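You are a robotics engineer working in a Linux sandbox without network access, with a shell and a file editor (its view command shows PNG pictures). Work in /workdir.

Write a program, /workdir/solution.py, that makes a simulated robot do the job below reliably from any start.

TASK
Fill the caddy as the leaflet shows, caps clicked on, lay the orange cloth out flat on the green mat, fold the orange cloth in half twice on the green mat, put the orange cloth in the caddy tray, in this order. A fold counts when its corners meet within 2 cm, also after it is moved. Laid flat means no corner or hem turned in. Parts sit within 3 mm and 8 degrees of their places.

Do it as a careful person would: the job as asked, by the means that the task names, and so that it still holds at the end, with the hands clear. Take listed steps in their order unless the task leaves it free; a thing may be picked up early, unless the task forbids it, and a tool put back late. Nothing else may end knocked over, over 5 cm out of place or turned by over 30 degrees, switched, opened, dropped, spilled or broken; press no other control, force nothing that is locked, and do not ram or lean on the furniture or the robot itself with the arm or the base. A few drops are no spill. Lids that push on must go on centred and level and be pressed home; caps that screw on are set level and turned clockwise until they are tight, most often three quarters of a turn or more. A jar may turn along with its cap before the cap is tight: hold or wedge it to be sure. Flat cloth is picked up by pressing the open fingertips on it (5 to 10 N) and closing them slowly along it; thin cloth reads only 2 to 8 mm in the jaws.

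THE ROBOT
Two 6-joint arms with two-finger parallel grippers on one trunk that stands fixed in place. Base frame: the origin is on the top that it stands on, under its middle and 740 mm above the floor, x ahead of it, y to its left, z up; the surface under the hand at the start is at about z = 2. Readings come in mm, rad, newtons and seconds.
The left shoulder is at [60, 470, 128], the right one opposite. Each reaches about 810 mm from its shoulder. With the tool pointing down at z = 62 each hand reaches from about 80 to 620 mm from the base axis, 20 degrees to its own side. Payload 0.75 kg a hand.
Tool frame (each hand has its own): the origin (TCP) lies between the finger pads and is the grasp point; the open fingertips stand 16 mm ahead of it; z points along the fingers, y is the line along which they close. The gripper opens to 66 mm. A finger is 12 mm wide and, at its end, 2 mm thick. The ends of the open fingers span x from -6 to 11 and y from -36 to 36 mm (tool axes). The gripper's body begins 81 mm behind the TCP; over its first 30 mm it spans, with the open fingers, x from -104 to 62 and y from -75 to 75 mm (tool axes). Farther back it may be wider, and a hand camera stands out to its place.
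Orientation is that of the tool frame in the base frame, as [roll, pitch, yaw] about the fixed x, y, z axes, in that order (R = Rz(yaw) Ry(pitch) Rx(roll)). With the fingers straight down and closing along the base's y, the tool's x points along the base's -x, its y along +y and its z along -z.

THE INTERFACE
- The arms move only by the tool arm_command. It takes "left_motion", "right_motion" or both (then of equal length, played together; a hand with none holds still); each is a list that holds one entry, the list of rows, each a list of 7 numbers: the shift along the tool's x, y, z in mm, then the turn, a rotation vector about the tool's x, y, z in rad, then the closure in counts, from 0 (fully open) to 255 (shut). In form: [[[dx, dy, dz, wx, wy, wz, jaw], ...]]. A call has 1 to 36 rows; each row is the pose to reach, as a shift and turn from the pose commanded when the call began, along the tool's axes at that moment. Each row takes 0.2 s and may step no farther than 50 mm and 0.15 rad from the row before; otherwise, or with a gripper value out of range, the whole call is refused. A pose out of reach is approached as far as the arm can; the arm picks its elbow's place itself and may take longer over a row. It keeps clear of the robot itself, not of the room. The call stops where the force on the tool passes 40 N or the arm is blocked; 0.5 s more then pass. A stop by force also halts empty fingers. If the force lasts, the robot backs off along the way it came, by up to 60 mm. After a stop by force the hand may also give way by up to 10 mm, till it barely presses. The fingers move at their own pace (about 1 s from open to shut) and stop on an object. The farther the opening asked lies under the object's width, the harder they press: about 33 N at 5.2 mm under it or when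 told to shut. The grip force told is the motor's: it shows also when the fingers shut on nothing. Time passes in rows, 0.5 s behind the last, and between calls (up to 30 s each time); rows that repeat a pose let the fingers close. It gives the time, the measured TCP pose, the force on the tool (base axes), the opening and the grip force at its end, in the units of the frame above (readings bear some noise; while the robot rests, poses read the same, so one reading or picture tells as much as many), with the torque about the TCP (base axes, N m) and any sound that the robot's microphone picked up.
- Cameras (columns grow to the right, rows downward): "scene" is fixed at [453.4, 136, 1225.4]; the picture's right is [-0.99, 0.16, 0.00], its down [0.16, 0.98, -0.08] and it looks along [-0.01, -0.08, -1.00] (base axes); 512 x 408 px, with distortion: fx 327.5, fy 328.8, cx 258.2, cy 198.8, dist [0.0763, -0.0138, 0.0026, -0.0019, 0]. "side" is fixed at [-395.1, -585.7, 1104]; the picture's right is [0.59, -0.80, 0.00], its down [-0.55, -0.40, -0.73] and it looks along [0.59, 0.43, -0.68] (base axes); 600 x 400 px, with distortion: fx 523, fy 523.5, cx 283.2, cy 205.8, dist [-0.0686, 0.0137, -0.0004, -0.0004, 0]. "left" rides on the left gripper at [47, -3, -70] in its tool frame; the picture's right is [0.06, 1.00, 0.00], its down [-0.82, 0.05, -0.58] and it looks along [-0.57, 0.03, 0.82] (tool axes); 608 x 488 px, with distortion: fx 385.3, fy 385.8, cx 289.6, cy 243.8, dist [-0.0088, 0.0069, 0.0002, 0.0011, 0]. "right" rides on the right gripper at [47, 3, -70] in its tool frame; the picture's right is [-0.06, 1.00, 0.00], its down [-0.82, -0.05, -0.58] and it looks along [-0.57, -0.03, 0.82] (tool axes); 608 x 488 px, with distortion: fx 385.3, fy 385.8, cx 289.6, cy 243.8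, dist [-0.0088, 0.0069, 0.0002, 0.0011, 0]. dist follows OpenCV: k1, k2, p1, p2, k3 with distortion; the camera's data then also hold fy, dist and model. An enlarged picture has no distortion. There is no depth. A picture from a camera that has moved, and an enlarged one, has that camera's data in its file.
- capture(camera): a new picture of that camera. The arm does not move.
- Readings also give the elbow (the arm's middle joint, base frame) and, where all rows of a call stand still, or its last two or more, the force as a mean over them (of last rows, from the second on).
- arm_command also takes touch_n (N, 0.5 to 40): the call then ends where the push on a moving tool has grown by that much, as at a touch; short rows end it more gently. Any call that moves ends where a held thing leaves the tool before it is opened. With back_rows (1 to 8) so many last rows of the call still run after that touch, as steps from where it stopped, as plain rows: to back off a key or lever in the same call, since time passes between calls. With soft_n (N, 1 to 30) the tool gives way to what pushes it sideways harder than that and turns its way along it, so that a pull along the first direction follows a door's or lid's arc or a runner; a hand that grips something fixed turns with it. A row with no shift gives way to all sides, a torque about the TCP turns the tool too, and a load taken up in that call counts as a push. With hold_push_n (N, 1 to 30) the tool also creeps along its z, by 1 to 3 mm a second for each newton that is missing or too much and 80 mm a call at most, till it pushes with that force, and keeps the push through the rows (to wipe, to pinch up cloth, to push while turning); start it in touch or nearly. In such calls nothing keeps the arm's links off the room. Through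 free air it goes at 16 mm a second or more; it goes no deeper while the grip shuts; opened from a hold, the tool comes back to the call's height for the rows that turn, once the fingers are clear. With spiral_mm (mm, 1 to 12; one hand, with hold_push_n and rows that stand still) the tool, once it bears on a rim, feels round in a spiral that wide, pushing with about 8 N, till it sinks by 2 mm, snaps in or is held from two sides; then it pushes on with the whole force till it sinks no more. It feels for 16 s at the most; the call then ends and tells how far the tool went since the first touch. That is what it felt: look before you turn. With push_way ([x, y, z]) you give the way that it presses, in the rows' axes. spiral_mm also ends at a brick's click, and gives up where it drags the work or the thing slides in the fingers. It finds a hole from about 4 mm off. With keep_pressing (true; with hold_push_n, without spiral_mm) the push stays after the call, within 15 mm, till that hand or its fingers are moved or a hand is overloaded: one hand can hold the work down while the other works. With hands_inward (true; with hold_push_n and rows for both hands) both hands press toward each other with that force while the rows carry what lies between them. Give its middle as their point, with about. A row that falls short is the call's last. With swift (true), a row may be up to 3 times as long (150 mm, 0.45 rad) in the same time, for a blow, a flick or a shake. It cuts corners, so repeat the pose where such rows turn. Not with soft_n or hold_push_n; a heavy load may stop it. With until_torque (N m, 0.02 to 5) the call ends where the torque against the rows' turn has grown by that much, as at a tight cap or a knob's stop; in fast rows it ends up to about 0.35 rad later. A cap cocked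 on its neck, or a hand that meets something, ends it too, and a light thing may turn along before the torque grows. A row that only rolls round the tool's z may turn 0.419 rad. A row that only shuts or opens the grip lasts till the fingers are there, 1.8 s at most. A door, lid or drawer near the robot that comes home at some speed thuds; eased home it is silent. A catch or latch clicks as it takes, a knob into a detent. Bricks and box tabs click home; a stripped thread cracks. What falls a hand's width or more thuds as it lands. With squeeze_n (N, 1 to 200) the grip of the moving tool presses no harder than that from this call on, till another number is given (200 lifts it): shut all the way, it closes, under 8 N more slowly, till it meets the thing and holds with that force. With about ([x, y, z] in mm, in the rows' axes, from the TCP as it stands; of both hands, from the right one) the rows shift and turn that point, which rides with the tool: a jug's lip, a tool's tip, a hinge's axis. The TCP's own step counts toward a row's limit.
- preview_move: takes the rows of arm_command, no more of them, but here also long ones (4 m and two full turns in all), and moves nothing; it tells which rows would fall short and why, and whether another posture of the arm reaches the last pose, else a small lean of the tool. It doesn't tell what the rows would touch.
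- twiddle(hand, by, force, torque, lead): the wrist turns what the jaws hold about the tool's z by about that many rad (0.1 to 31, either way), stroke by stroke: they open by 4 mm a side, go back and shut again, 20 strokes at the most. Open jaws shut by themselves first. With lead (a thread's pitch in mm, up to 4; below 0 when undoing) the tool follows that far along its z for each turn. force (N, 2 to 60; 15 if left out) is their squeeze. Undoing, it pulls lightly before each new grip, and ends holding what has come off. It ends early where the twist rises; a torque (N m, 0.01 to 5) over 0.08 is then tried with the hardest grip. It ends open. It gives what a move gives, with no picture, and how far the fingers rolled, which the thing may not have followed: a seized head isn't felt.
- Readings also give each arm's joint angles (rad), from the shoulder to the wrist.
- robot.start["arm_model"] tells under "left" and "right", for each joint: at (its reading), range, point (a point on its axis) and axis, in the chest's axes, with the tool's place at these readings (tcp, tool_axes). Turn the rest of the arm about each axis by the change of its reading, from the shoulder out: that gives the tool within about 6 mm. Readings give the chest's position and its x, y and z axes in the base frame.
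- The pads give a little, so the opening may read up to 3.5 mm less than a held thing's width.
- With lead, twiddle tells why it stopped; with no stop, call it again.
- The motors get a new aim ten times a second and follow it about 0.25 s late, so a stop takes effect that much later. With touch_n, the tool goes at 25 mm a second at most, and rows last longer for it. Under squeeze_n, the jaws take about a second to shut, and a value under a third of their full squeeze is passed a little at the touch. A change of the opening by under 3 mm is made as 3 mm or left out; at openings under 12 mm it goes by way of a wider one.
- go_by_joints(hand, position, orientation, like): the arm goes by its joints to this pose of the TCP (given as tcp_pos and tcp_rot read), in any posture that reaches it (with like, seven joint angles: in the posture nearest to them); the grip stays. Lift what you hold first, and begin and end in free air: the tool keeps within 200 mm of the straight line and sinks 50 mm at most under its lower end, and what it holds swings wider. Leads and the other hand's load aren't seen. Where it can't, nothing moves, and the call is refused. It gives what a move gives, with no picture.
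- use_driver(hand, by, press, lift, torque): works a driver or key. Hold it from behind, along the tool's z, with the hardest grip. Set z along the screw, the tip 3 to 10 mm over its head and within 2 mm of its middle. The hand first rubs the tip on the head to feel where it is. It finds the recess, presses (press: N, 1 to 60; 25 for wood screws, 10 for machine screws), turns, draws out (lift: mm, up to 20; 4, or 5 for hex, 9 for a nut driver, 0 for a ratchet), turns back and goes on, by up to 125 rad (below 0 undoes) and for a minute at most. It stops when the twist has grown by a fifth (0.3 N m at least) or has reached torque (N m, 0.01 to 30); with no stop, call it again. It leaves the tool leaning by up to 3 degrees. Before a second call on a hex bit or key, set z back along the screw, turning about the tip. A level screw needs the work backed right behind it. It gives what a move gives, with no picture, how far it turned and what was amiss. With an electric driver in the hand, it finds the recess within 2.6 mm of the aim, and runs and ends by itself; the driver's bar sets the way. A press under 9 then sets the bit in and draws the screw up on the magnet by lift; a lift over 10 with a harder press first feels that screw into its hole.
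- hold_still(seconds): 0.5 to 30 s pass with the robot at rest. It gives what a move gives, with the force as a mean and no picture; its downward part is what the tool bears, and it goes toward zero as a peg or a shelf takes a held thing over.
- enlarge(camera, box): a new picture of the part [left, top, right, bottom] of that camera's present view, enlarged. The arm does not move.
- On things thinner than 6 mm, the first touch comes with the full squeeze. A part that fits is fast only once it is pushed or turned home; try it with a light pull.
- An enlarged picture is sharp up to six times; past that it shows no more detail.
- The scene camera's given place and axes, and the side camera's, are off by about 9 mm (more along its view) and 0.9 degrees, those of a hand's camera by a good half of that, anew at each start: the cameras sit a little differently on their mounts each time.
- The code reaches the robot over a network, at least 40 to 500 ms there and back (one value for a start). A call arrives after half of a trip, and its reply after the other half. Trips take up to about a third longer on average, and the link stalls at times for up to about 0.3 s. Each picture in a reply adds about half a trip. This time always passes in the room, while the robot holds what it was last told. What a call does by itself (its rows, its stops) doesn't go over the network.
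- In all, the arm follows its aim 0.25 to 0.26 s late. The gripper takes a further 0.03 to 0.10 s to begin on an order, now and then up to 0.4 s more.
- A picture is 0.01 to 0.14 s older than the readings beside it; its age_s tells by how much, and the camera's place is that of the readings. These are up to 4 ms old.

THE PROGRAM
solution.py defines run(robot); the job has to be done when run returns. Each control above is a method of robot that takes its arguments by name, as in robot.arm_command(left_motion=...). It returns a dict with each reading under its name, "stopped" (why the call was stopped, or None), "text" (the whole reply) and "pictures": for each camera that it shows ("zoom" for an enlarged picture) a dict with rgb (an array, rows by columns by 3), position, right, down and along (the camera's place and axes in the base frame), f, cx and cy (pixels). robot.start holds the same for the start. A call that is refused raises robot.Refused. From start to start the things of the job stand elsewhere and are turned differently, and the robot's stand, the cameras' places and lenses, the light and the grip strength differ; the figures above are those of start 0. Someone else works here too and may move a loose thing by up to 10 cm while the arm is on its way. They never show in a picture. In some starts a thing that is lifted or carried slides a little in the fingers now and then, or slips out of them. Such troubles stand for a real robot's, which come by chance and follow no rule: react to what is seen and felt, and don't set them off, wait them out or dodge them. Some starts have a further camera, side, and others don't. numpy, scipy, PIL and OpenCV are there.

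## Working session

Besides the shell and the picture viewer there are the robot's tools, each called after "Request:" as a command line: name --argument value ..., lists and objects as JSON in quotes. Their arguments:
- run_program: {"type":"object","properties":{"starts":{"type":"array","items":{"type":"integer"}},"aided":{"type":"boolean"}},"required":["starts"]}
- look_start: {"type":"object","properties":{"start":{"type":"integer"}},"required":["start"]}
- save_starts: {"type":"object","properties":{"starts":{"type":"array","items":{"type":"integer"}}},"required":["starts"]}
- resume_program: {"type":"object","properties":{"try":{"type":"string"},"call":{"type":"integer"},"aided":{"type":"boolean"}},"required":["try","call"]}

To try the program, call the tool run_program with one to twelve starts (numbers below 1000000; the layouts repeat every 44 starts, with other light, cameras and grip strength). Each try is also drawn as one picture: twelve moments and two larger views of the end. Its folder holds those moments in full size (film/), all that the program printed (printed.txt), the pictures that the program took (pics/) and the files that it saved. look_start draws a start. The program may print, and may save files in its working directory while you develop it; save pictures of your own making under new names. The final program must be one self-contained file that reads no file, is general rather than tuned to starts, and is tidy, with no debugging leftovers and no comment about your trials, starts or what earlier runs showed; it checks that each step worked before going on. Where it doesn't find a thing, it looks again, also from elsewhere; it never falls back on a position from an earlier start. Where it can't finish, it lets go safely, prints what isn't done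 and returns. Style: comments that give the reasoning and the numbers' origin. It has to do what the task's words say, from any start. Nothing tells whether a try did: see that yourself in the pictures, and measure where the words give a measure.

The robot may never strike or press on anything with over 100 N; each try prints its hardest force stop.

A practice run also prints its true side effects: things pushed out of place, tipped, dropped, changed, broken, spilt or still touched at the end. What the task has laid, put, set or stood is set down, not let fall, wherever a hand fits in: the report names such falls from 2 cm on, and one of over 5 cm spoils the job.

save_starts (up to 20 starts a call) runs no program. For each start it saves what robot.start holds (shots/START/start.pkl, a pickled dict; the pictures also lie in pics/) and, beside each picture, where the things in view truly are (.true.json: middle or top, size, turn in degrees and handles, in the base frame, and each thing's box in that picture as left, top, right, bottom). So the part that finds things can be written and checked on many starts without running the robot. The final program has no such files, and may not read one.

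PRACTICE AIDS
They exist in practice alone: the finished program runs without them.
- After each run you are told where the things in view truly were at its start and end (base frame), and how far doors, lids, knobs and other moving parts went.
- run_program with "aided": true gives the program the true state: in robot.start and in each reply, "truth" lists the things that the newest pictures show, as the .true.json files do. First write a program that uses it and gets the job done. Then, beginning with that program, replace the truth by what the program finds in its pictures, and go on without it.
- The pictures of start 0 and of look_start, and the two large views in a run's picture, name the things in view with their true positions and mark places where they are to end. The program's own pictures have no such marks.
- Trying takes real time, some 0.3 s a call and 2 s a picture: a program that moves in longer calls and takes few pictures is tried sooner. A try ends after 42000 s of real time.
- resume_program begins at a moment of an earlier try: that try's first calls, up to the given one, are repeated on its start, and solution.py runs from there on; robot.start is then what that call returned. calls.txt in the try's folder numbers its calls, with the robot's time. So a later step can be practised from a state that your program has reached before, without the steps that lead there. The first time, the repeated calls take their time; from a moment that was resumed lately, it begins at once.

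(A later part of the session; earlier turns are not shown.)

```bash
cd /workdir; cat src/f_cloth.py | head -420
```

```text
# ---------------------------------------------------------------------------
# The cloth's outline on the table.
# ---------------------------------------------------------------------------

CLOTH_SIDE, CLOTH_TOP = 276.0, 3.0


def largest(mask):
    count, labels, stats, _ = cv2.connectedComponentsWithStats(mask.astype(np.uint8))
    return labels == 1 + np.argmax(stats[1:, cv2.CC_STAT_AREA]) if count > 1 else mask


def cloth_and_table(rgb):
    """Where a picture shows the cloth, and where it shows the bare mat, table or caddy."""
    smooth = cv2.GaussianBlur(rgb.astype(np.float32), (0, 0), 0.7)
    cloth = grown(orange(rgb), 1) & (smooth[..., 0] > 1.12 * smooth[..., 1])
    cloth = binary_fill_holes(cv2.morphologyEx(cloth.astype(np.uint8), cv2.MORPH_OPEN, np.ones((2, 2))))
    return cloth, grown(green(rgb) | blue(rgb), 2) & ~cloth & ~grown(robot_mask(rgb), 3)


class Vertex:
    """A point where the outline turns outward.

    A free corner of the cloth is sharp and square, with straight hems; where a fold or a crumple
    makes the vertex, it seldom is all three.  `belief` tells from 0 to 1 how much it looks free.
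    """

    def __init__(self, rim, place):
        nearest = np.argmin(length(rim - place))
        bend, middles, self.hems = min((self.sides(rim, nearest + k) for k in range(-8, 9, 2)), key=lambda s: s[0])
        steps = np.linalg.lstsq(self.hems.T * [1, -1], middles[1] - middles[0], rcond=None)[0]
        blunt = length(rim - middles[0] - steps[0] * self.hems[0]).min()
        skew = np.arcsin(np.clip(self.hems[0] @ self.hems[1], -1, 1))
        self.flaw = length([bend / 3, skew / 0.17, blunt / 3.5])
        self.place, self.belief = place, 1 / (1 + (self.flaw / 1.5) ** 4)
        self.outward = unit(place - rim[(nearest + np.arange(-40, 41)) % len(rim)].mean(0))

    def along_hem(self, side):
        """The way out along one hem: the one turned counter-clockwise from `outward` for side 1, the other for -1."""
        angle = max(side * wrap(bearing(-hem) - bearing(self.outward)) for hem in self.hems)
        return turn(Z * side * np.clip(angle, 0.5, 1.05)) @ self.outward

    @staticmethod
    def sides(rim, index):
        """Lines along the rim from 5 to 32 mm on either side, and how far the rim strays from them."""
        points = rim[(index + np.outer([1, -1], np.arange(5, 32))) % len(rim)]
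        middles, ways = points.mean(1), unit(points[:, 14:].mean(1) - points[:, :13].mean(1))
        return np.abs(np.cross(points - middles[:, None], ways[:, None])[..., 2]).max(1).sum(), middles, ways


class Outline:
    """The cloth's footprint, from pictures taken from several sides, in cells of 1 mm."""

    def __init__(self, cameras, around, half=330, z=CLOTH_TOP):
        self.cameras, self.origin = cameras, at_height(np.round(around) - half, z)
        size = (2 * half + 1,) * 2
        points = self.origin + np.stack([*np.indices(size), np.zeros(size)], -1)
        covered, bare = np.zeros((2, *size), bool)
        for camera in cameras:
            pixels = camera.project(points)
            for cells, mask in zip((covered, bare), cloth_and_table(camera.rgb)):
                cells |= sample(np.pad(mask, 1).astype(np.float32), pixels + 1) > 0.5
        # What stands high seems to lie farther off, so only what no picture shows bare is counted.
        self.mask = largest(covered & ~bare & (points[..., 0] < 620))
        self.area = self.mask.sum()
        self.found = self.area > 400
        if self.found:
            self.middle = points[self.mask].mean(0)
            self.inside = distance_transform_edt(self.mask) - distance_transform_edt(~self.mask)
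            contour = max(cv2.findContours(self.mask.astype(np.uint8), cv2.RETR_EXTERNAL, cv2.CHAIN_APPROX_NONE)[0], key=len)
            # So much of the rim has no bare table beside it: a finger or the picture's border cuts it.
            self.cut = self.world(contour[~grown(bare, 4)[contour[:, 0, 1], contour[:, 0, 0]]])
            rim = gaussian_filter1d(self.world(contour), 1.0, axis=0, mode="wrap")
            run = np.r_[0, np.cumsum(length(np.diff(rim, axis=0)))]
            self.rim = np.stack([np.interp(np.arange(run[-1]), run, rim[:, k]) for k in range(3)], -1)
            self.hull = self.world(cv2.approxPolyDP(cv2.convexHull(contour), 5.0, True))

    def world(self, contour):
        return self.origin + np.c_[contour[:, 0, ::-1], np.zeros(len(contour))]

    def vertices(self):
        return [Vertex(self.rim, place) for place in self.hull]

    def depth(self, points):
        """How far these points lie inside the footprint."""
        return sample(self.inside, (np.asarray(points) - self.origin)[..., 1::-1])

    def box(self, along):
        """The smallest rectangle around the footprint: its axes, the first one nearest to `along`, and its size."""
        angle = np.radians(cv2.minAreaRect(self.rim[:, :2].astype(np.float32))[2])
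        axes = turn(Z * (bearing(along) + wrap(4 * (angle - bearing(along))) / 4))
        return axes, np.ptp(self.rim @ axes[:, :2], axis=0)

    def corners(self, along):
        """The outermost points, seen along that way: far left, far right, near right, near left."""
        axes = self.box(along)[0]
        return np.array([self.farthest(axes @ way) for way in ([1, 1, 0], [1, -1, 0], [-1, -1, 0], [-1, 1, 0])])

    def farthest(self, way):
        return self.rim[np.argmax(self.rim @ way)]

    def edge(self, point, inward, within=30):
        """Where a line that comes in this way meets the cloth, near this point."""
        line = point + np.arange(-within, within, 0.5)[:, None] * inward
        inside = self.depth(line) > 0 if self.found else [True]
        if inside[0] or not np.any(inside):
            raise Setback("the cloth is not where it was")
        return line[np.argmax(inside)]

    def pinch_near(self, vertex, along, width, inset):
        """The spot nearest to a vertex where both fingertips, `width` apart, stand so far inside."""
        offsets = np.stack([*np.indices((61, 61)) * 2.0 - 60, np.zeros((61, 61))], -1).reshape(-1, 3)
        feet = np.array([a * width / 2 * along + b * 5 * np.cross(Z, along) for a in (-1, 1) for b in (-1, 1)])
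        shortfall = np.maximum(0, inset - self.depth(vertex + offsets[:, None] + feet)).mean(1)
        return vertex + offsets[np.argmin(length(offsets) + 8 * shortfall)]


# ---------------------------------------------------------------------------
# Hands on the cloth.  A spot is where a hand's fingertips are, with the tool's axes.
# ---------------------------------------------------------------------------

PINCH_WIDTH = 36.0
DRAG_LAG = 6.0  # how far a pressed hand trails its command
HELD = 0.7  # the jaws read 2 mm or more on cloth, and 0 on nothing
HAND = np.vstack([HAND_BODY, finger_points(PINCH_WIDTH)])


def tip_of(arm):
    return arm.pose[0] + arm.pose[1] @ TIP


def holds(arm):
    return arm.jaw == SHUT and arm.width > HELD


def drawn_back(spot, distance):
    return tip_pose(spot[0] - distance * spot[1][:, 2], spot[1])


def apart(*poses):
    """Whether the two hands have room beside each other in these poses."""
    left, right = (place + HAND @ axes.T for place, axes in poses)
    return length(poses[0][0] - poses[1][0]) > 330 or cKDTree(left).query(right)[0].min() > 18


class ClothHands:
    def __init__(self, rig):
        self.rig, self.mat = rig, rig.mat

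    def note(self, *a):
        pass

    def gap(self, pose):
        """The room between a hand and the furniture, the caddy, and the parts that stand in its wells."""
        points = pose[0] + HAND @ pose[1].T
        own = self.rig.caddy.own(points)
        boxes = ((np.r_[-CADDY_HALF, 0], np.r_[CADDY_HALF, CADDY_TOP]), ((86, -82, 0), (106, 0, 84)), ((76, -6, 0), (116, 34, 51)),
                 ((80, 52, 0), (112, 84, 99)))
        return min(room_gap(self.mat, points), *(box_gap(own, *box).min() for box in boxes))

    def hand_at(self, arm, tip, yaw, grounded=False, planning=False):
        """The pose with the fingertips at `tip`, leaning as little as reach and room ask; None if there is none.

        On the table the hand leans only about the line of its fingertips, so that both touch.
        Plans leave some reach in hand for what a closer look may change.
        """
        own = arm.heading(tip)
        for elbow, lean in itertools.product((0.72, 0.55)[:2 - planning], np.arange(0, 0.61 if grounded else 1.01, 0.05)):
            axes = tool_axes(yaw, lean * np.sign(np.cos(yaw - own))) if grounded else tool_axes(own, lean, own - yaw)
            if arm.reaches(tip_pose(tip, axes), elbow) and self.gap(tip_pose(tip, axes)) > (8 if elbow > 0.7 else 3):
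                return tip_pose(tip, axes)
        return None

    def eased(self, arm, tip, axes):
        """The pose with the fingertips at `tip`, leant away from the shoulder where the reach asks for it."""
        poses = [tip_pose(tip, turn(np.cross(level(arm.heading(tip)), Z) * lean) @ axes) for lean in np.arange(0, 0.71, 0.05)]
        return next((pose for pose in poses if arm.reaches(pose, 0.7)), poses[-1])

    def facing(self, arm, tip, axes):
        """A pose 100 mm from the spot, with that in the camera's view."""
        poses = [drawn_back((tip, turn(np.cross(level(arm.heading(tip)), Z) * lean) @ axes), 100) for lean in np.arange(0, 0.71, 0.05)]
        return next((pose for pose in poses if arm.reaches(pose, 0.7)), poses[-1])

    def look(self, around, distance=470, whole=True):
        """The cloth's outline, seen from above by the hands that are free.

        They turn and look again while fingers hide a part of it, or of its part around that place.
        """
        rig, cameras = self.rig, []
        arms = [arm for arm in rig.arms if not holds(arm)]
        for spin in (0, 0.7, -0.7):
            views = {}
            for arm in arms:
                poses = (rig.view_of(arm, around, 0, lean, spin, distance, 0.15) for lean in np.arange(0.0, 0.9, 0.1))
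                views[arm] = next((pose for pose in poses if arm.reaches(pose, 0.6)), rig.home(arm))
            rig.swing(views, jaws={arm: 0 for arm in arms})
            cameras += [rig.look(arm) for arm in arms]
            outline = Outline(cameras, around)
            if not outline.found or (whole | (length(outline.cut - around) < 90)).sum() < 8:
                break
        return outline

    def find(self, around):
        """Looks for the cloth there, and then all over the table."""
        for place in [around] + [self.mat.world([x, y, 0]) for x, y in ((0, -330), (0, 0), (-120, -200), (-50, 250))]:
            outline = self.look(place)
            if outline.found and length(outline.middle - place) > 120:
                outline = self.look(outline.middle)
            if outline.area > 6000:
                return outline
        raise Trouble("the cloth was not found")

    def hover(self, poses):
        """Brings these hands to their poses, and any other empty one out of their way."""
        rig = self.rig
        if len(poses) == 1:
            rig.swing({arm: poses.get(arm) or rig.home(arm) for arm in rig.arms if not holds(arm)})
            return
        # The hands turn while they are well apart, and then come in straight.
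        wide = {}
        for arm, (place, axes) in poses.items():
            options = [(place + share * unit(rig.home(arm)[0] - place), axes) for share in (90, 60, 30)]
            wide[arm] = next((pose for pose in options if arm.reaches(pose) and self.gap(pose) > 7), poses[arm])
        rig.swing({arm: rig.home(arm) for arm in rig.arms})
        rig.swing(wide)
        rig.move({arm: [pose] for arm, pose in poses.items()})

    def pressing(self, arms, force):
        """Options for a call that presses straight down.  Two hands can only press along their fingers."""
        return dict(hold_push_n=force, **({"push_way": (arms[0].aim[1].T @ -Z).tolist()} if len(arms) == 1 else {}))

    def touch(self, spots, width, force):
        """Sets the fingertips on the cloth, so far apart."""
        rig, arms = self.rig, list(spots)
        rig.move({arm: [tip_pose(tip + 30 * Z, axes)] for arm, (tip, axes) in spots.items()},
                 jaws={arm: jaw_for(width) for arm in arms})
        rig.settle(arms, 1.5, 2)
        rig.move({arm: [tip_pose(tip + 4 * Z, axes)] for arm, (tip, axes) in spots.items()}, speed=60, free=False)
        rig.stay({arm: arm.jaw for arm in arms}, rows=3, **self.pressing(arms, force))

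    def slide(self, orders, force, lag=DRAG_LAG):
        """Each hand shifts along the table in step with its slowly working fingers; orders are (shift, jaw)."""
        rows = {}
        for arm, (shift, jaw) in orders.items():
            before, arm.jaw = jaw_for(arm.width), jaw
            shares = (jaw_steps(arm, 6) - before) / (jaw - before) if abs(jaw - before) > 20 else np.linspace(0, 1, 7)[1:]
            ahead = lag * shift / max(length(shift), 1)
            rows[arm] = [tuple((place + ahead + share * shift, axes) for place, axes in (arm.reading, arm.aim)) for share in shares]
        self.rig.send(rows, gradually=True, **(self.pressing(list(orders), force) if force else {}))
        for arm in orders:
            arm.goal, arm.target = arm.q, None

    def pinch(self, spots, width):
        """Gathers a ridge between the pressed fingertips; returns the hands that missed."""
        self.touch(spots, width, 7)
        self.slide({arm: (0 * Z, SHUT) for arm in spots}, 7)
        self.note("pinch")
        return [arm for arm in spots if arm.width < HELD]

    def lift(self, arms, height):
        for arm in arms:
            arm.target = None
        self.rig.move({arm: [self.eased(arm, tip_of(arm) + height * Z, arm.pose[1])] for arm in arms}, speed=120, free=False)
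        for arm in arms:
            self.rig.fix_aim(arm)

    def let_go(self):
        """Lays down what the hands still hold of the cloth, and takes them away."""
        rig = self.rig
        last = next((arm for arm in rig.arms if holds(arm) and tip_of(arm)[2] > 40), None)
        others = [arm for arm in rig.arms if arm is not last]
        rig.stay({arm: jaw_for(max(arm.width, 40)) for arm in others}, rows=2)
        rig.go_home(others)
        if last:
            # It comes down aslant, toward the mat's farther end, so that the cloth doesn't pile up.
            own, side = self.mat.own(tip_of(last)), np.sign(last.shoulder[1])
            place = self.mat.world([-150 if own[0] > -30 else 30, 130 * side, 16])
            rig.fix_aim(last)
            rig.swing({last: self.eased(last, place, tool_axes(last.heading(place)))})
            rig.stay({last: jaw_for(40)}, rows=2)
            rig.go_home([last])


# ---------------------------------------------------------------------------
# Laying the cloth out flat.
#
# A cloth that hangs from one corner has the opposite one lowest, and one that hangs from both has
# the other two lowest.  So the right hand trails the heap out by a corner, the left takes the far
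# one, and they lay the cloth down as a triangle.  The right hand changes over to its apex, and
# they lay it again from these two neighbours.  The last wrinkles are wiped out.
# ---------------------------------------------------------------------------

# The trail runs near the robot, where the right hand gets high enough and the left one reaches its far end.
TRAIL_START, TRAIL_END = np.array([230.0, 20.0, CLOTH_TOP]), np.array([230.0, -415.0, CLOTH_TOP])

NARROWEST = 185.0  # between upright hands, each 150 mm wide


class Pinch:
    """One fingertip stays at `anchor`, and the other comes to it from `anchor + PINCH_WIDTH * out`."""

    def __init__(self, hands, arm, anchor, out, yaw, vertex):
        self.hands, self.arm, self.anchor, self.out, self.yaw, self.vertex = hands, arm, anchor, out, yaw, vertex
        self.beyond, self.planned_only = vertex.place - anchor, True

    def moved(self, anchor, angle=0.0):
        other = copy.copy(self)
        other.anchor, other.yaw = anchor, self.yaw + angle
        other.out, other.beyond = turn(Z * angle) @ self.out, turn(Z * angle) @ self.beyond
        return other

    def open_pose(self, height=0.0, grounded=True):
        tip = self.anchor + self.out * PINCH_WIDTH / 2 + Z * height
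        return self.hands.hand_at(self.arm, tip, self.yaw, grounded, self.planned_only)

    def pose(self, height=0.0, grounded=False):
        return self.hands.hand_at(self.arm, self.anchor + Z * height, self.yaw, grounded, self.planned_only)


def trail_turn(vertex):
    """The turn that has a vertex lead the trail, as far as the wrist allows."""
    return np.clip(wrap(bearing(-Y) - bearing(vertex.outward)), -1.6, 1.6)


def needed(pose):
    if not pose:
        raise Setback("a hand has no room there")
    return pose


class Flattening(ClothHands):
    def __init__(self, rig):
        super().__init__(rig)
        # The cloth is laid toward the robot, and as near to its middle line as the mat allows.
        self.spot = self.mat.world([-20, min(-55 - self.mat.place[1], 58), CLOTH_TOP])
        self.along, self.left_way = self.mat.axes[:, 0], self.mat.axes[:, 1]
        self.tried = []  # where pinches were tried in vain since the cloth was last laid

    def plan_pinch(self, arm, outline, vertex, out, angle=0.0, upright=False):
        """A pinch that closes along `out`, which is along a hem: the cloth buckles most readily that way.

        Of the two yaws that do so, the hand takes the one that suits a later turn by `angle`.
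        """
        own = arm.heading(vertex.place) - angle / 2
        for twist in (0, 0.2, -0.2, 0.4, -0.4):
            along = turn(Z * twist) @ out
            anchor = outline.pinch_near(vertex.place, along, PINCH_WIDTH, 7) - along * PINCH_WIDTH / 2
            pinch = Pinch(self, arm, anchor, along, own + wrap(2 * (bearing(along) + np.pi / 2 - own)) / 2, vertex)
            if (pinch.open_pose(0) and pinch.open_pose(110, False) and pinch.pose(0, True) and pinch.pose(40)
                    and (not upright or (abs(twist) < 0.3 and pinch.open_pose(0)[1][2, 2] < -np.cos(0.22)))):
                return pinch
        return None

    def take(self, outline, pinches):
        """Each hand pinches up its vertex, after a look from close by; one that misses tries farther in."""
        rig, cameras = self.rig, outline.cameras
        self.tried += [p.vertex.place for p in pinches]
        self.hover({p.arm: p.open_pose(110, False) for p in pinches})
        for inset in (7, 11, 16):
            spots = {}
            for p in pinches:
                close = Outline(cameras + [rig.picture(p.arm)], p.vertex.place, 110)
                near = close.rim[length(close.rim - p.vertex.place) < (30 if cameras else 50)] if close.found else []
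                if not len(near):
                    raise Setback("the cloth is not where it was")
                vertex = near[np.argmax(near @ p.vertex.outward)]
                middle = close.pinch_near(vertex, p.out, PINCH_WIDTH, inset)
                p.anchor = middle - p.out * PINCH_WIDTH / 2
                p.beyond, p.planned_only = vertex - p.anchor, False
                spots[p.arm] = (middle, needed(p.open_pose())[1])
            self.touch(spots, PINCH_WIDTH, 6)
            self.slide({p.arm: (-PINCH_WIDTH / 2 * p.out, SHUT) for p in pinches}, 6)
            self.note("shut")
            pinches, cameras = [p for p in pinches if not holds(p.arm)], []
            if not pinches:
                return
            self.lift([p.arm for p in pinches], 35)
            rig.move({p.arm: [needed(p.open_pose(110, False))] for p in pinches}, jaws={p.arm: 0 for p in pinches})
        raise Setback("the pinch missed the cloth")

    def check_hold(self, pinches):
        if not all(holds(p.arm) for p in pinches):
            raise Setback("the cloth slipped out")

    def release(self, pinches):
        """Lets go just above the table: a tip that is turned under would be pressed into a lasting crease.

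        The inner finger stays, and the outer one brushes the ridge outward.
        """
        self.rig.move({p.arm: [needed(p.pose(5))] for p in pinches}, speed=50, free=False)
        self.slide({p.arm: (22 * p.out, jaw_for(44)) for p in pinches}, 0, 2)
        self.note("open")
        self.lift([p.arm for p in pinches], 120)

    def trail_path(self, pinch):
        """Up to where the cloth hangs free, and down to the right at a flat angle; the vertex is turned to lead."""
        angle = trail_turn(pinch.vertex)
        stages = [(pinch.anchor, 40, 0), (0.6 * pinch.anchor + 0.4 * TRAIL_START, 230, 0.3), (TRAIL_START - 60 * Y, 372, 1), (TRAIL_START, 372, 1),
                  (TRAIL_START - 130 * Y, 300, 1), (TRAIL_END + 50 * Y, 30, 1), (TRAIL_END, 24, 1)]
        path = [needed(pinch.moved(place, angle * share).pose(height)) for place, height, share in stages]
        return needed(pinch.arm.follows(path) and path), pinch.moved(TRAIL_END, angle)

    def take_first(self, outline):
        """The right hand pinches up the vertex that is most like a free corner and sticks out on its side."""
        def worth(vertex):
            offset = vertex.place - outline.middle
            return (vertex.belief + (length(offset) - offset[1] * (1 if outline.area < 0.3 * CLOTH_SIDE ** 2 else 0.4)) / 200
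                    - sum(length(vertex.place - place) < 25 for place in self.tried))

        for vertex, side in itertools.product(sorted(outline.vertices(), key=worth, reverse=True), (1, -1)):
            try:
                pinch = needed(self.plan_pinch(self.rig.right, outline, vertex, vertex.along_hem(side), trail_turn(vertex)))
                self.trail_path(pinch)
            except Setback:
                continue
            self.note("trail", outline, [vertex])
            self.take(outline, [pinch])
            return pinch
```

```bash
cd /workdir; sed -n 420,620p src/f_cloth.py
```

```text
            return pinch
        raise Trouble("the cloth lies out of reach")

    def vertex_toward(self, place, way):
        """The free hand looks at that place; returns the outline, and its outermost vertex that way."""
        outline = self.look(place, 340, False)
        if not outline.found:
            raise Setback("the cloth is not where it was")
        return outline, Vertex(outline.rim, outline.farthest(way))

    def take_opposite(self, outline):
        """The right hand trails the cloth out and keeps hold; the left one pinches up the corner that came last."""
        rig = self.rig
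        path, held = self.trail_path(self.take_first(outline))
        rig.move({held.arm: path[:4]}, speed=170, turning=0.9, rest=2, free=False)
        rig.move({held.arm: path[4:]}, speed=170, free=False)
        self.check_hold([held])
        outline, vertex = self.vertex_toward(TRAIL_END + 330 * Y, Y)
        # The hem on the far side will be the side hem.  Where the hand must lean, it can pinch only along the other.
        pinch = needed(self.plan_pinch(rig.left, outline, vertex, vertex.along_hem(1), np.pi / 4, True)
                       or self.plan_pinch(rig.left, outline, vertex, vertex.along_hem(-1), np.pi / 4))
        self.note("far %.1f/%.0f%s" % (vertex.flaw, length(vertex.place - held.anchor), "S" if pinch.out[0] < 0 else "T"), outline, [vertex])
        self.take(outline, [pinch])
        return pinch, held

    def take_apex(self, held, other):
        """The right hand lets its end of the triangle go, and pinches up the apex, where the top layer is the longer one."""
        rig = self.rig
        self.release([other])
        outline, vertex = self.vertex_toward((held.anchor + other.anchor) / 2 - 195 * self.along, -self.along)
        self.note("apex %.1f" % vertex.flaw, outline, [vertex])
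        line = unit(held.anchor - vertex.place)
        pinch = needed(self.plan_pinch(rig.right, outline, vertex, vertex.along_hem(-1), wrap(bearing(self.left_way) - bearing(line))))
        # The left hand leans out of the way if it has to.
        poses = (tip_pose(tip_of(rig.left), turn(np.cross(Z, line) * lean) @ rig.left.pose[1]) for lean in (0, 0.25, 0.5))
        rig.move({rig.left: [needed(next((pose for pose in poses if rig.left.reaches(pose) and self.gap(pose) > 3 and all(
            apart(pose, other) for other in (pinch.pose(0, True), pinch.open_pose(110, False)))), None))]}, free=False)
        self.take(outline, [pinch])
        return held, pinch

    def lay_paths(self, pinches, lead, span, scale=1.0):
        """Both hands' paths up to where the cloth hangs, out to `span`, and down to where it lies.

        The hands go the way `lead`, and the cloth follows them; `scale` is for a shorter one.
        """
        line, middle = pinches[0].anchor - pinches[1].anchor, (pinches[0].anchor + pinches[1].anchor) / 2
        angle = wrap(bearing(self.left_way) - bearing(line))
        left, right = (turn(Z * angle) @ p.beyond for p in pinches)
        # The hands use all the room between the easel and the robot.  The left one keeps to its
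        # place beside the caddy, however far the right one goes out.
        start = self.spot - 200 * lead + (CLOTH_SIDE / 2 - left @ self.left_way) * self.left_way
        gathered = max(0, (left + right) @ lead / 2)
        end, scale = start + (scale * 372 - gathered) * lead, scale - (scale == 1) * gathered / CLOTH_SIDE

        def held(left, share, distance):
            places = left, left - distance * turn(Z * angle * share) @ unit(line)
            return [p.moved(place, angle * share) for p, place in zip(pinches, places)]

        stages, first = [], max(NARROWEST, length(line))
        for share in np.linspace(0, 1, 5):
            place = middle + (start - first / 2 * self.left_way - middle) * share + first / 2 * turn(Z * angle * share) @ unit(line)
            stages.append((held(place, share, first), min(305, 45 + 400 * share)))
        # The hem touches down with the hands at about 250 mm.  A flat descent there keeps it from turning under.
        stages += [(held(place, 1, span), height) for place, height in
                   ((start, 305), (start + 30 * scale * lead, 268 * scale), (start + 140 * scale * lead, 195 * scale), (end - 45 * lead, 30), (end, 24))]
        poses = [[needed(p.pose(height)) for p in pair] for pair, height in stages]
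        paths = dict(zip(self.rig.arms, map(list, zip(*poses))))
        if pinches[0].planned_only:
            needed(all(apart(*pair) for pair in poses) and all(arm.follows(path) for arm, path in paths.items()))
        return paths, stages[-1][0]

    def lay(self, pinches, lead, scale=1.0):
        """Hangs the cloth taut between the hands and lays it down.  Returns the pinches, still held just above the table."""
        rig = self.rig
        asked = max(NARROWEST, length(pinches[0].anchor - pinches[1].anchor))
        paths = self.lay_paths(pinches, lead, asked, scale)[0]
        rig.move({arm: path[:5] for arm, path in paths.items()}, speed=160, turning=0.8, rest=1, free=False)
        # The right hand steps outward until the hands no longer get apart: then the cloth is taut.
        span = first = length(tip_of(rig.left) - tip_of(rig.right))
        while asked < 340:
            asked += 15
            rig.move({rig.right: [self.lay_paths(pinches, lead, asked, scale)[0][rig.right][5]]}, free=False)
            before, span = span, length(tip_of(rig.left) - tip_of(rig.right))
            if span - before < 8:
                break
        self.note("taut %.0f from %.0f asked %.0f F%.0f" % (span, first, asked, rig.right.force[1] - rig.left.force[1]))
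        self.check_hold(pinches)
        paths, ends = self.lay_paths(pinches, lead, span + 2, scale)
        rig.move({arm: path[6:] for arm, path in paths.items()}, speed=140, free=False)
        self.note("laid")
        self.check_hold(pinches)
        self.tried = []
        return ends

    def open_up(self, outline):
        """Lays the cloth out, however it lies."""
        opposite = self.take_opposite(outline)
        neighbours = self.take_apex(*self.lay(opposite, self.along, 0.75))
        self.release(self.lay(neighbours, -self.along))

    def lay_again(self, outline):
        """Lays an open cloth anew from two clean neighbouring corners; False if the hands find no such pair."""
        offers = []
        for pair in itertools.permutations(outline.vertices(), 2):
            line = pair[0].place - pair[1].place
            angle, aside = wrap(bearing(self.left_way) - bearing(line)), np.cross(Z, unit(line))
            aside *= np.sign((pair[0].place - outline.middle) @ aside)
            # No cloth lies beyond the line between neighbours.
            if (225 < length(line) < 290 and abs(angle) < 1.75 and max(v.flaw for v in pair) < 1.9
                    and ((outline.rim - pair[0].place) @ aside).max() < 15
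                    and not any(length(v.place - place) < 25 for v in pair for place in self.tried)):
                offers.append((pair[0].flaw + pair[1].flaw + abs(angle) / 2 + (CLOTH_SIDE - length(line)) / 20, pair, unit(line), angle, aside))
        for _, pair, line, angle, aside in sorted(offers, key=lambda offer: offer[0]):
            pinches = [self.plan_pinch(arm, outline, vertex, vertex.along_hem(side), angle) for arm, vertex, side in
                       zip(self.rig.arms, pair, np.sign(np.cross(line, aside)[2]) * np.array([1, -1]))]
            # The same face stays up.
            lead = self.along * np.sign(turn(Z * angle) @ aside @ self.along)
            try:
                needed(all(pinches) and all(apart(*poses) for poses in itertools.product(
                    *((p.open_pose(), p.pose(0, True), p.open_pose(110, False)) for p in pinches))))
                self.lay_paths(pinches, lead, length(pinches[0].anchor - pinches[1].anchor))
            except Setback:
                continue
            self.note("pair 0", outline, pair)
            self.take(outline, pinches)
            self.release(self.lay(pinches, lead))
            return True
        return False

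    def stroke(self, outline, sign, least):
        """Presses on both far corners (sign 1) or both near ones, and draws them to their places, or beyond.

        That straightens their hem and the sides, and unrolls what is turned under at the other end.
        """
        rig, out = self.rig, sign * self.along
        corners = outline.corners(X)[[0, 1] if sign > 0 else [3, 2]]
        shifts = self.spot + CLOTH_SIDE / 2 * out + (CLOTH_SIDE / 2 + 4) * np.outer([1, -1], self.left_way) - corners
        shifts += out * max(0, least - (shifts @ out).mean())
        # Cloth can only be drawn: what the hands have in common sideways must not outweigh the pull.
        common, pull = shifts.mean(0) @ self.left_way, (shifts @ out).mean()
        shifts -= (common - np.clip(common, -pull / 2, pull / 2)) * self.left_way
        spots = {}
        for arm, corner, shift in zip(rig.arms, corners, shifts):
            options = []
            for spin in np.arange(-2.8, 2.81, 0.4):
                yaw = arm.heading(corner) + spin
                tip = outline.pinch_near(corner, level(yaw + np.pi / 2), 14, 8)
                poses = [self.hand_at(arm, tip + step, yaw, True) for step in (0 * Z, 1.2 * shift, 70 * Z)]
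                if all(poses) and self.gap(tip_pose(tip, poses[1][1])) > 5:
                    options.append((max(pose[1][2, 2] for pose in poses) + 0.02 * abs(spin), tip, poses[1][1]))
            spots[arm] = min(needed(options), key=lambda option: option[0])[1:]
        self.hover({arm: self.eased(arm, tip + 80 * Z, axes) for arm, (tip, axes) in spots.items()})
        self.touch(spots, 14, 4)
        self.slide({arm: (shift, arm.jaw) for arm, shift in zip(rig.arms, shifts)}, 4)
        self.note("stroked %s" % shifts[:, :2].round().tolist())
        self.lift(rig.arms, 110)

    def is_flat(self, outline, shortest):
        """Four clean corners in their places on the mat, with the whole cloth between them and no side under `shortest`."""
        corners = outline.corners(X)
        sides = length(corners - np.roll(corners, 1, 0))
        flaws = [Vertex(outline.rim, corner).flaw for corner in corners]
        off = np.abs(self.mat.own(corners) - self.mat.own(self.spot))[:, :2] - CLOTH_SIDE / 2
        self.note("square %.3f sides %s flaws %s off %.0f hidden %d" % (outline.area / CLOTH_SIDE ** 2, sides.round(), np.round(flaws, 1), np.abs(off).max(), len(outline.cut)))
        return (outline.area > 0.96 * CLOTH_SIDE ** 2 and sides.min() > shortest and max(flaws) < 1.9
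                and np.abs(off).max() < 22 and np.all(np.abs(self.mat.own(corners)[:, :2]) < MAT_HALF))

    def flatten(self, around):
        """Returns the outline of the cloth, flat on the mat."""
        strokes = lays = sign = 0
        for _ in range(self.rounds):
            outline = self.find(around)
            around = outline.middle
            # A low wrinkle that three strokes have left in a hem is put up with.
            if self.is_flat(outline, CLOTH_SIDE - (9 if strokes < 3 else 16)):
                return outline
            try:
                corners = outline.corners(X)
                sides = length(corners - np.roll(corners, 1, 0))
                if outline.area > 0.82 * CLOTH_SIDE ** 2 and sides[1::2].mean() > 243 and length(around - self.spot) < 75 and strokes < 4:
                    # The ends take turns, and the first is the one that has farther to go.  A hem
                    # that is turned under at the other end takes twice its width to unroll.
                    sign = -sign if strokes else np.sign((self.spot - around) @ self.along)
                    others = corners[[2, 3] if sign > 0 else [0, 1]]
                    strokes += 1
                    self.note("smooth", outline)
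                    least = 36 if max(Vertex(outline.rim, c).flaw for c in others) > 1.9 else 8
                    self.stroke(outline, sign, np.clip(2 * (CLOTH_SIDE - 4 - sides[::2].mean()), least, 52))
                    continue
                strokes, lays, around = 0, lays + 1, self.spot
                if lays > 2 or not self.lay_again(outline):
                    lays = 0
                    self.open_up(outline)
            except Setback as setback:
                self.note("setback %s" % setback)
                self.let_go()
        raise Trouble("the cloth could not be laid flat")
```

```bash
cd /workdir; cat src/g_fold.py; cat x30.py; cat src/devk.py; cat mk.sh
```

```text
# ---------------------------------------------------------------------------
# Folding the cloth and putting it away.
#
# A cloth that hangs from the line of its fold has its halves level by their own weight, so the
# first fold is made by lifting it there and laying it down from its hems.  A pinch from above takes
# only the top layer of two; so for the second fold one hand raises the near end by the fold that
# it still holds, the other gets a finger under both corners, and they turn that end over like a page.
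# ---------------------------------------------------------------------------

FLAT_LEAN = 1.0  # with the jaws wide open, the gripper's body then just clears the table


def upper_side(axes):
    """The way from the lower finger to the upper one."""
    return axes[:, 1] * np.sign(axes[2, 1])


def lower_finger_at(point, axes, width):
    return tip_pose(point + (width / 2 + 1) * upper_side(axes), axes)


def lower_finger_of(arm):
    return tip_of(arm) - (arm.width / 2 + 1) * upper_side(arm.pose[1])


class Folding(Flattening):
    def __init__(self, rig):
        super().__init__(rig)
        # Folded once, the cloth lies along the mat's x, where each arm reaches both its ends.
        self.middle = self.mat.world([-29, min(-90 - self.mat.place[1], 10), CLOTH_TOP])

    def trim(self, arms, within=2.5):
        """Shifts the commands by what the tools lack of their targets; unlike settle() it learns nothing from that."""
        for _ in range(3):
            rows = {arm: [(arm.forward(arm.goal), arm.aim)] for arm in arms if length(arm.pose[0] - arm.target[0]) > within}
            if not rows:
                return
            for arm in rows:
                arm.aim = (arm.aim[0] + 0.8 * (arm.pose[0] - arm.target[0]), arm.aim[1])
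            self.rig.send(rows)

    def shift_and_grip(self, orders):
        """Each hand works its fingers evenly while it goes to a pose; orders are (pose, jaw)."""
        rows = {}
        for arm, (pose, arm.jaw) in orders.items():
            plan = self.rig.rows_for(arm, [between(arm.target or arm.pose, pose, share) for share in np.linspace(0.2, 1, 6)])
            rows[arm], arm.target = [(arm.forward(q), arm.command_for(q)) for q in plan], pose
        self.rig.send(rows, gradually=True)

    def trailing(self, arm, tip, axes, tilt):
        """The pose with the fingers tilted toward the cloth that trails to the right, as far as they can be."""
        for angle in np.arange(tilt, -0.01, -0.05):
            pose = tip_pose(tip, turn(-self.along * angle) @ axes)
            if arm.reaches(pose, 0.7):
                return pose
        return self.eased(arm, tip, turn(-self.along * tilt * (arm is self.rig.left)) @ axes)

    def fold_first(self, outline):
        """Returns the outline of the cloth folded once.  The left hand still holds the fold's near end."""
        rig, right = self.rig, self.rig.right
        far_left, far_right, near_right, near_left = outline.corners(X)
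        near, far = (near_left + near_right) / 2, (far_left + far_right) / 2
        line = unit(far - near)
        spots = {}
        for arm, end, inward in zip(rig.arms, (near, far), (line, -line)):
            tip = outline.edge(end, inward) + 11 * inward
            spots[arm] = tip, needed(self.hand_at(arm, tip, bearing(-line), True))[1]
        self.hover({arm: self.facing(arm, *spot) for arm, spot in spots.items()})
        for arm, inward in zip(rig.arms, (line, -line)):
            # The close look tells how far the hem is; where its middle is, the corners told better.
            tip, axes = spots[arm]
            spots[arm] = Outline([rig.picture(arm)], tip, 120).edge(tip - 11 * inward, inward, 14) + 11 * inward, axes
        missed = rig.arms
        for width in (33, 39, 45):
            missed = self.pinch({arm: spots[arm] for arm in missed}, width)
            if not missed:
                break
            self.lift(missed, 35)
        else:
            raise Setback("the pinch missed the cloth")
        self.lift(rig.arms, 45)
        middle, span = (spots[right][0] + spots[rig.left][0]) / 2, length(spots[right][0] - spots[rig.left][0])
        end, angle = self.middle + 55 * self.left_way, wrap(bearing(self.along) - bearing(line))

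        def go(steps, **options):
            rig.move({arm: [self.trailing(arm, at_height(place, z) + side * span / 2 * turn(Z * angle * share) @ line,
                                          tool_axes(bearing(-line) + angle * share), tilt) for place, z, share, tilt in steps]
                      for arm, side in zip(rig.arms, (-1, 1))}, speed=105, free=False, **options)

        # The hems touch down with the hands at 125 mm.  They are brought in at a glancing angle and
        # then drawn along, so that no corner stays turned under.
        reach = (end[1] + 262)
        steps = [(end - back * self.left_way, z, 1, tilt) for back, z, tilt in
                 ((reach, 158, 0.4), (reach - 18, 133, 0.45), (reach - 62, 110, 0.5), (reach - 165, 30, 0.6), (0, 15, 0.6))]
        go([(middle + 0.15 * (steps[0][0] - middle), 160, 0, 0), ((middle + steps[0][0]) / 2, 165, 0.5, 0.2), steps[0]], rest=3)
        self.note("hang")
        go(steps[1:])
        self.note("laid")
        place, axes = right.pose
        right.target = None
        self.shift_and_grip({right: ((place + 12 * self.left_way, axes), jaw_for(30))})
        self.lift([right], 110)
        views = (rig.view_of(right, self.middle, 0, lean, 0, 420, 0.15) for lean in np.arange(0, 0.9, 0.1))
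        rig.swing({right: next(pose for pose in views if right.reaches(pose, 0.6))}, jaws={right: 0})
        return Outline([rig.look(right)], self.middle)

    def fold_second(self, outline):
        rig, left, right = self.rig, self.rig.left, self.rig.right
        _, far_corner, near_corner, _ = outline.corners(X)
        along = unit(far_corner - near_corner)
        inward = np.cross(Z, along)
        # The raised end comes forward by so much that it doesn't draw the rest along, and toward the
        # corners by so much that its hem stays all but taut.
        fold_start, fold_axes = at_height(tip_of(left) - 18 * inward + 22 * along, 70), left.pose[1]
        left.target = None
        rig.move({left: [tip_pose(fold_start, fold_axes)]}, speed=60, free=False)
        self.trim([left], 5)
        outline = Outline([rig.picture(right)], self.middle)
        far_fold, far_corner, near_corner = (outline.farthest(way) for way in (along + inward, along - inward, -along - inward))
        self.shot("lifted %s" % np.round([far_fold[:2], far_corner[:2], near_corner[:2]]).tolist())
        # The right hand leans away from the left one throughout: a turn in the cloth's plane would warp it.
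        upright = turn(along * 0.42) @ tool_axes(bearing(along), 0, -np.pi / 2)
        flat = turn(-inward * FLAT_LEAN) @ upright

        def finger(depth, aside, z):
            return lower_finger_at(at_height(near_corner + depth * along + aside * inward, z), flat, FULL_WIDTH)

        rig.swing({right: finger(-35, -50, 70)}, jaws={right: 0})
        rig.move({right: [finger(-25, 10, 25), finger(-8, 58, 8)]}, speed=110)
        self.trim([right])
        self.shot("before", right)
        for pose in (finger(20, 58, 6), finger(20, 30, 6)):
            rig.move({right: [pose]}, speed=50, free=False)
            self.trim([right])
            self.shot("slid", right)
        corner_start = at_height(near_corner + 20 * along + 28 * inward, 16)
        self.shift_and_grip({right: (tip_pose(corner_start, flat), SHUT)})
        self.shot("clamped", right)
        if right.width < HELD:
            raise Setback("the fingers missed the corners")
        held = tip_of(right) - near_corner
        fold_end = at_height(far_fold - 13 * along - 17 * inward, 20)
        corner_end = at_height(far_corner - (held @ along - 4) * along + (held @ inward - 3) * inward, 15)
        paths = {left: [], right: []}
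        for share in np.linspace(0, 1, 11)[1:]:
            rise, turned = np.sin(np.pi * share), min(1, 1.6 * share)
            paths[left].append(self.eased(left, fold_start + share * (fold_end - fold_start) + rise * (62 * Z + 12 * inward),
                                          fold_axes @ turn(-Z * np.pi * turned)))
            axes = turn(inward * FLAT_LEAN * min(1, 1.3 * share)) @ flat
            paths[right].append(self.eased(right, corner_start + share * (corner_end - corner_start) + rise * 82 * Z, axes))
        rig.move(paths, speed=90, turning=0.8, free=False)
        self.trim(rig.arms, 3)
        self.shot("over %s" % np.round([fold_end[:2], corner_end[:2]]).tolist(), right, left)
        if min(left.width, right.width) < HELD:
            raise Setback("the cloth slipped out")
        # The left hand's lower finger stays between the layers while it opens.  The right hand's
        # near finger stays too, and then strokes the corners down, which stand up in front of it.
        fold_axes, stroking = left.target[1], turn(-inward * 0.2) @ right.target[1]
        self.shift_and_grip({left: (lower_finger_at(fold_end, fold_axes, 22), jaw_for(22)),
                             right: (lower_finger_at(corner_end, stroking, 36), jaw_for(36))})
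        self.shot("open", right)
        rig.move({left: [lower_finger_at(fold_end + step, fold_axes, 22) for step in (24 * inward + 8 * Z, 40 * inward + 70 * Z)],
                  right: [lower_finger_at(corner_end + 22 * along - 14 * inward + z * Z, stroking, 36) for z in (0, 90)]},
                 speed=60, free=False)
        self.shot("off", right)
        for arm in rig.arms:
            rig.fix_aim(arm)

    def is_folded(self, outline, size):
        """Whether the outline is a full rectangle of this size; a layer that is off would make it larger."""
        measured = outline.box(X)[1]
        self.note("box %s fill %.3f hidden %d" % (measured.round(), outline.area / measured.prod(), len(outline.cut)), outline)
        return np.all(np.abs(measured - size) < self.fold_slack) and outline.area > 0.8 * measured.prod()

    def carry(self, outline):
        """The left hand takes the second fold, which ties all layers together, and tows the cloth into the tray."""
        rig, arm, caddy = self.rig, self.rig.left, self.rig.caddy
        _, _, near_right, near_left = outline.corners(X)
        tail = outline.box(X)[0][:, 0]

        def hand(tail):
            """The fingers close across the fold, the outer one lower.  For the reach's sake they lean along it too."""
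            return turn(Z * bearing(tail)) @ turn(-Y * 0.45) @ turn(-X * 0.35 * tail[0] ** 2) @ tool_axes(np.pi / 2)

        edge = outline.edge((near_right + near_left) / 2, tail)
        for depth in (26, 32, 38):
            self.hover({arm: drawn_back((edge, hand(tail)), 110)})
            edge = Outline([rig.picture(arm)], edge, 120).edge(edge, tail, 20)
            # The outer finger slides on the mat, and pushes the edge up against the inner one, which stays.
            self.touch({arm: (edge + (depth - 8) / 2 * tail + 8 * Z, hand(tail))}, (depth + 8) / 0.9, 4)
            self.shot("down", arm)
            self.slide({arm: ((depth + 8) / 2 * tail, SHUT)}, 4, 11)
            if arm.width > HELD:
                break
            self.lift([arm], 35)
        else:
            raise Setback("the pinch missed the cloth")
        self.shot("pinched", arm)
        self.lift([arm], 10)
        way, tray = caddy.axes[:, 1], caddy.world(TRAY_MIDDLE)
        route = [tip_of(arm)] + [at_height(tray + ahead * way + aside * X, z) for ahead, aside, z in
                                 (((edge - tray) @ way + 25, -30, 18), (-190, -16, 20), (-125, -8, 46), (-70, -5, 46), (20, -5, 32), (58, -12, 14))]
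        path = []
        for start, end in zip(route, route[1:]):
            count = 1 + int(length(end - start) / 25)
            for k in range(count):
                # The hand turns as the cloth does, which follows it like a trailer 200 mm long.
                tail = unit(at_height(200 * tail - (end - start) / count, 0))
                path.append(tip_pose(start + (k + 1) / count * (end - start), hand(tail)))
        rig.move({arm: path}, speed=100, free=False)
        self.trim([arm], 4)
        self.shot("in", arm)
        rig.stay({arm: jaw_for(30)}, rows=3)
        rig.move({arm: [raised(path[-1], 40), raised(path[-1], 130)]}, speed=80, free=False)
        self.shot("off", arm)
        rig.fix_aim(arm)

    def fold(self, around):
        """Returns the outline of the cloth, folded twice.  A fold that came out badly is laid flat again."""
        for _ in range(self.fold_tries):
            outline = self.flatten(around)
            self.note("flat", outline)
            around = self.middle
            try:
                outline = self.fold_first(outline)
                if self.is_folded(outline, (CLOTH_SIDE, CLOTH_SIDE / 2)):
                    self.fold_second(outline)
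                    outline = self.find(around + 69 * X)
                    if self.is_folded(outline, CLOTH_SIDE / 2):
                        return outline
            except Setback as setback:
                self.note("setback %s" % setback)
            self.let_go()
        raise Trouble("the cloth could not be folded neatly")
def job(rig):
    r=rig.robot; r.quiet=True; DEV['shots']=0; DEV['cap']=320; DEV['hangs']=1; rig.survey(); save_state(); rig.caddy.empty=set(); w=Folding(rig)
    o=w.fold(rig.mat.world([0,-330,0])); w.carry(o); o=w.look(rig.caddy.world(TRAY_MIDDLE)); w.is_folded(o,138); w.note('end',o)
def run(robot): dev_run(robot,job)


# ---- dev: cloth notes ----
def _cnote(self,tag,o=None,pair=()):
    rig=self.rig; r=rig.robot
    if 'orange cloth' in r.truth:
        c=r.truth['orange cloth']; C=tw(c['own_corners']); t=f"{C.round().astype(int).tolist()} {c['lies_open']} {c['top_z']}"
    else: C=np.zeros((4,3)); t=''
    extra=' '.join('c%d:%.0f/%.2f'%(np.argmin(length(C-v.place)),length(C-v.place).min(),v.belief) for v in pair)
    print(f"K #{len(r.log)+DEV.get('base',0)} t={r.last.get('time_s',0):.0f} w={time.time()-r.t0:.0f} |{tag} {extra}| {[a.width for a in rig.arms]} |{t}")
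    if o is not None and not DEV.get('dry'):
        n=len(r.log)+DEV.get('base',0); save_state()
        pickle.dump(dict(cams=[{k:v for k,v in c.__dict__.items() if k!="smooth"} for c in o.cameras],around=o.origin+330,C=C,mat=rig.mat.place,tag=tag,marks=[(v.place,v.place) for v in pair]),open(f'o{n:03d}.pkl','wb'))
ClothHands.note=_cnote
Flattening.rounds=8; Folding.fold_slack=40; Folding.fold_tries=1
def _shot(self,tag,*arms):
    if DEV.get('shots',1):
        for a in arms: self.rig.picture(a)
    self.note(tag+' '+' '.join(str(tip_of(a).round().astype(int)).replace(' ',',') for a in self.rig.arms))
ClothHands.shot=_shot
_cn=ClothHands.note
def _cnote2(self,tag,o=None,pair=()):
    _cn(self,tag,o,pair)
    if tag.startswith('taut') and DEV.get('hangs') and not DEV.get('dry'):
        P=(tip_of(self.rig.left)+tip_of(self.rig.right))/2-120*Z
        film('side' if 'side' in self.rig.fixed_cameras else 'scene',P,220)
ClothHands.note=_cnote2
def _cnote3(self,tag,o=None,pair=()):
    _cnote2(self,tag,o,pair)
    if tag.startswith(('trail','pair','smooth')) and self.rig.robot.last.get('time_s',0)>DEV.get('cap',1e9): raise Trouble('dev cap')
ClothHands.note=_cnote3
#!/bin/bash
# usage: mk.sh xN.py  -> solution.py (dev build)
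cat src/[a-z]_*.py src/dev.py src/devc.py src/devk.py "$@" > solution.py && python3 -c "import ast;ast.parse(open('solution.py').read())"
```

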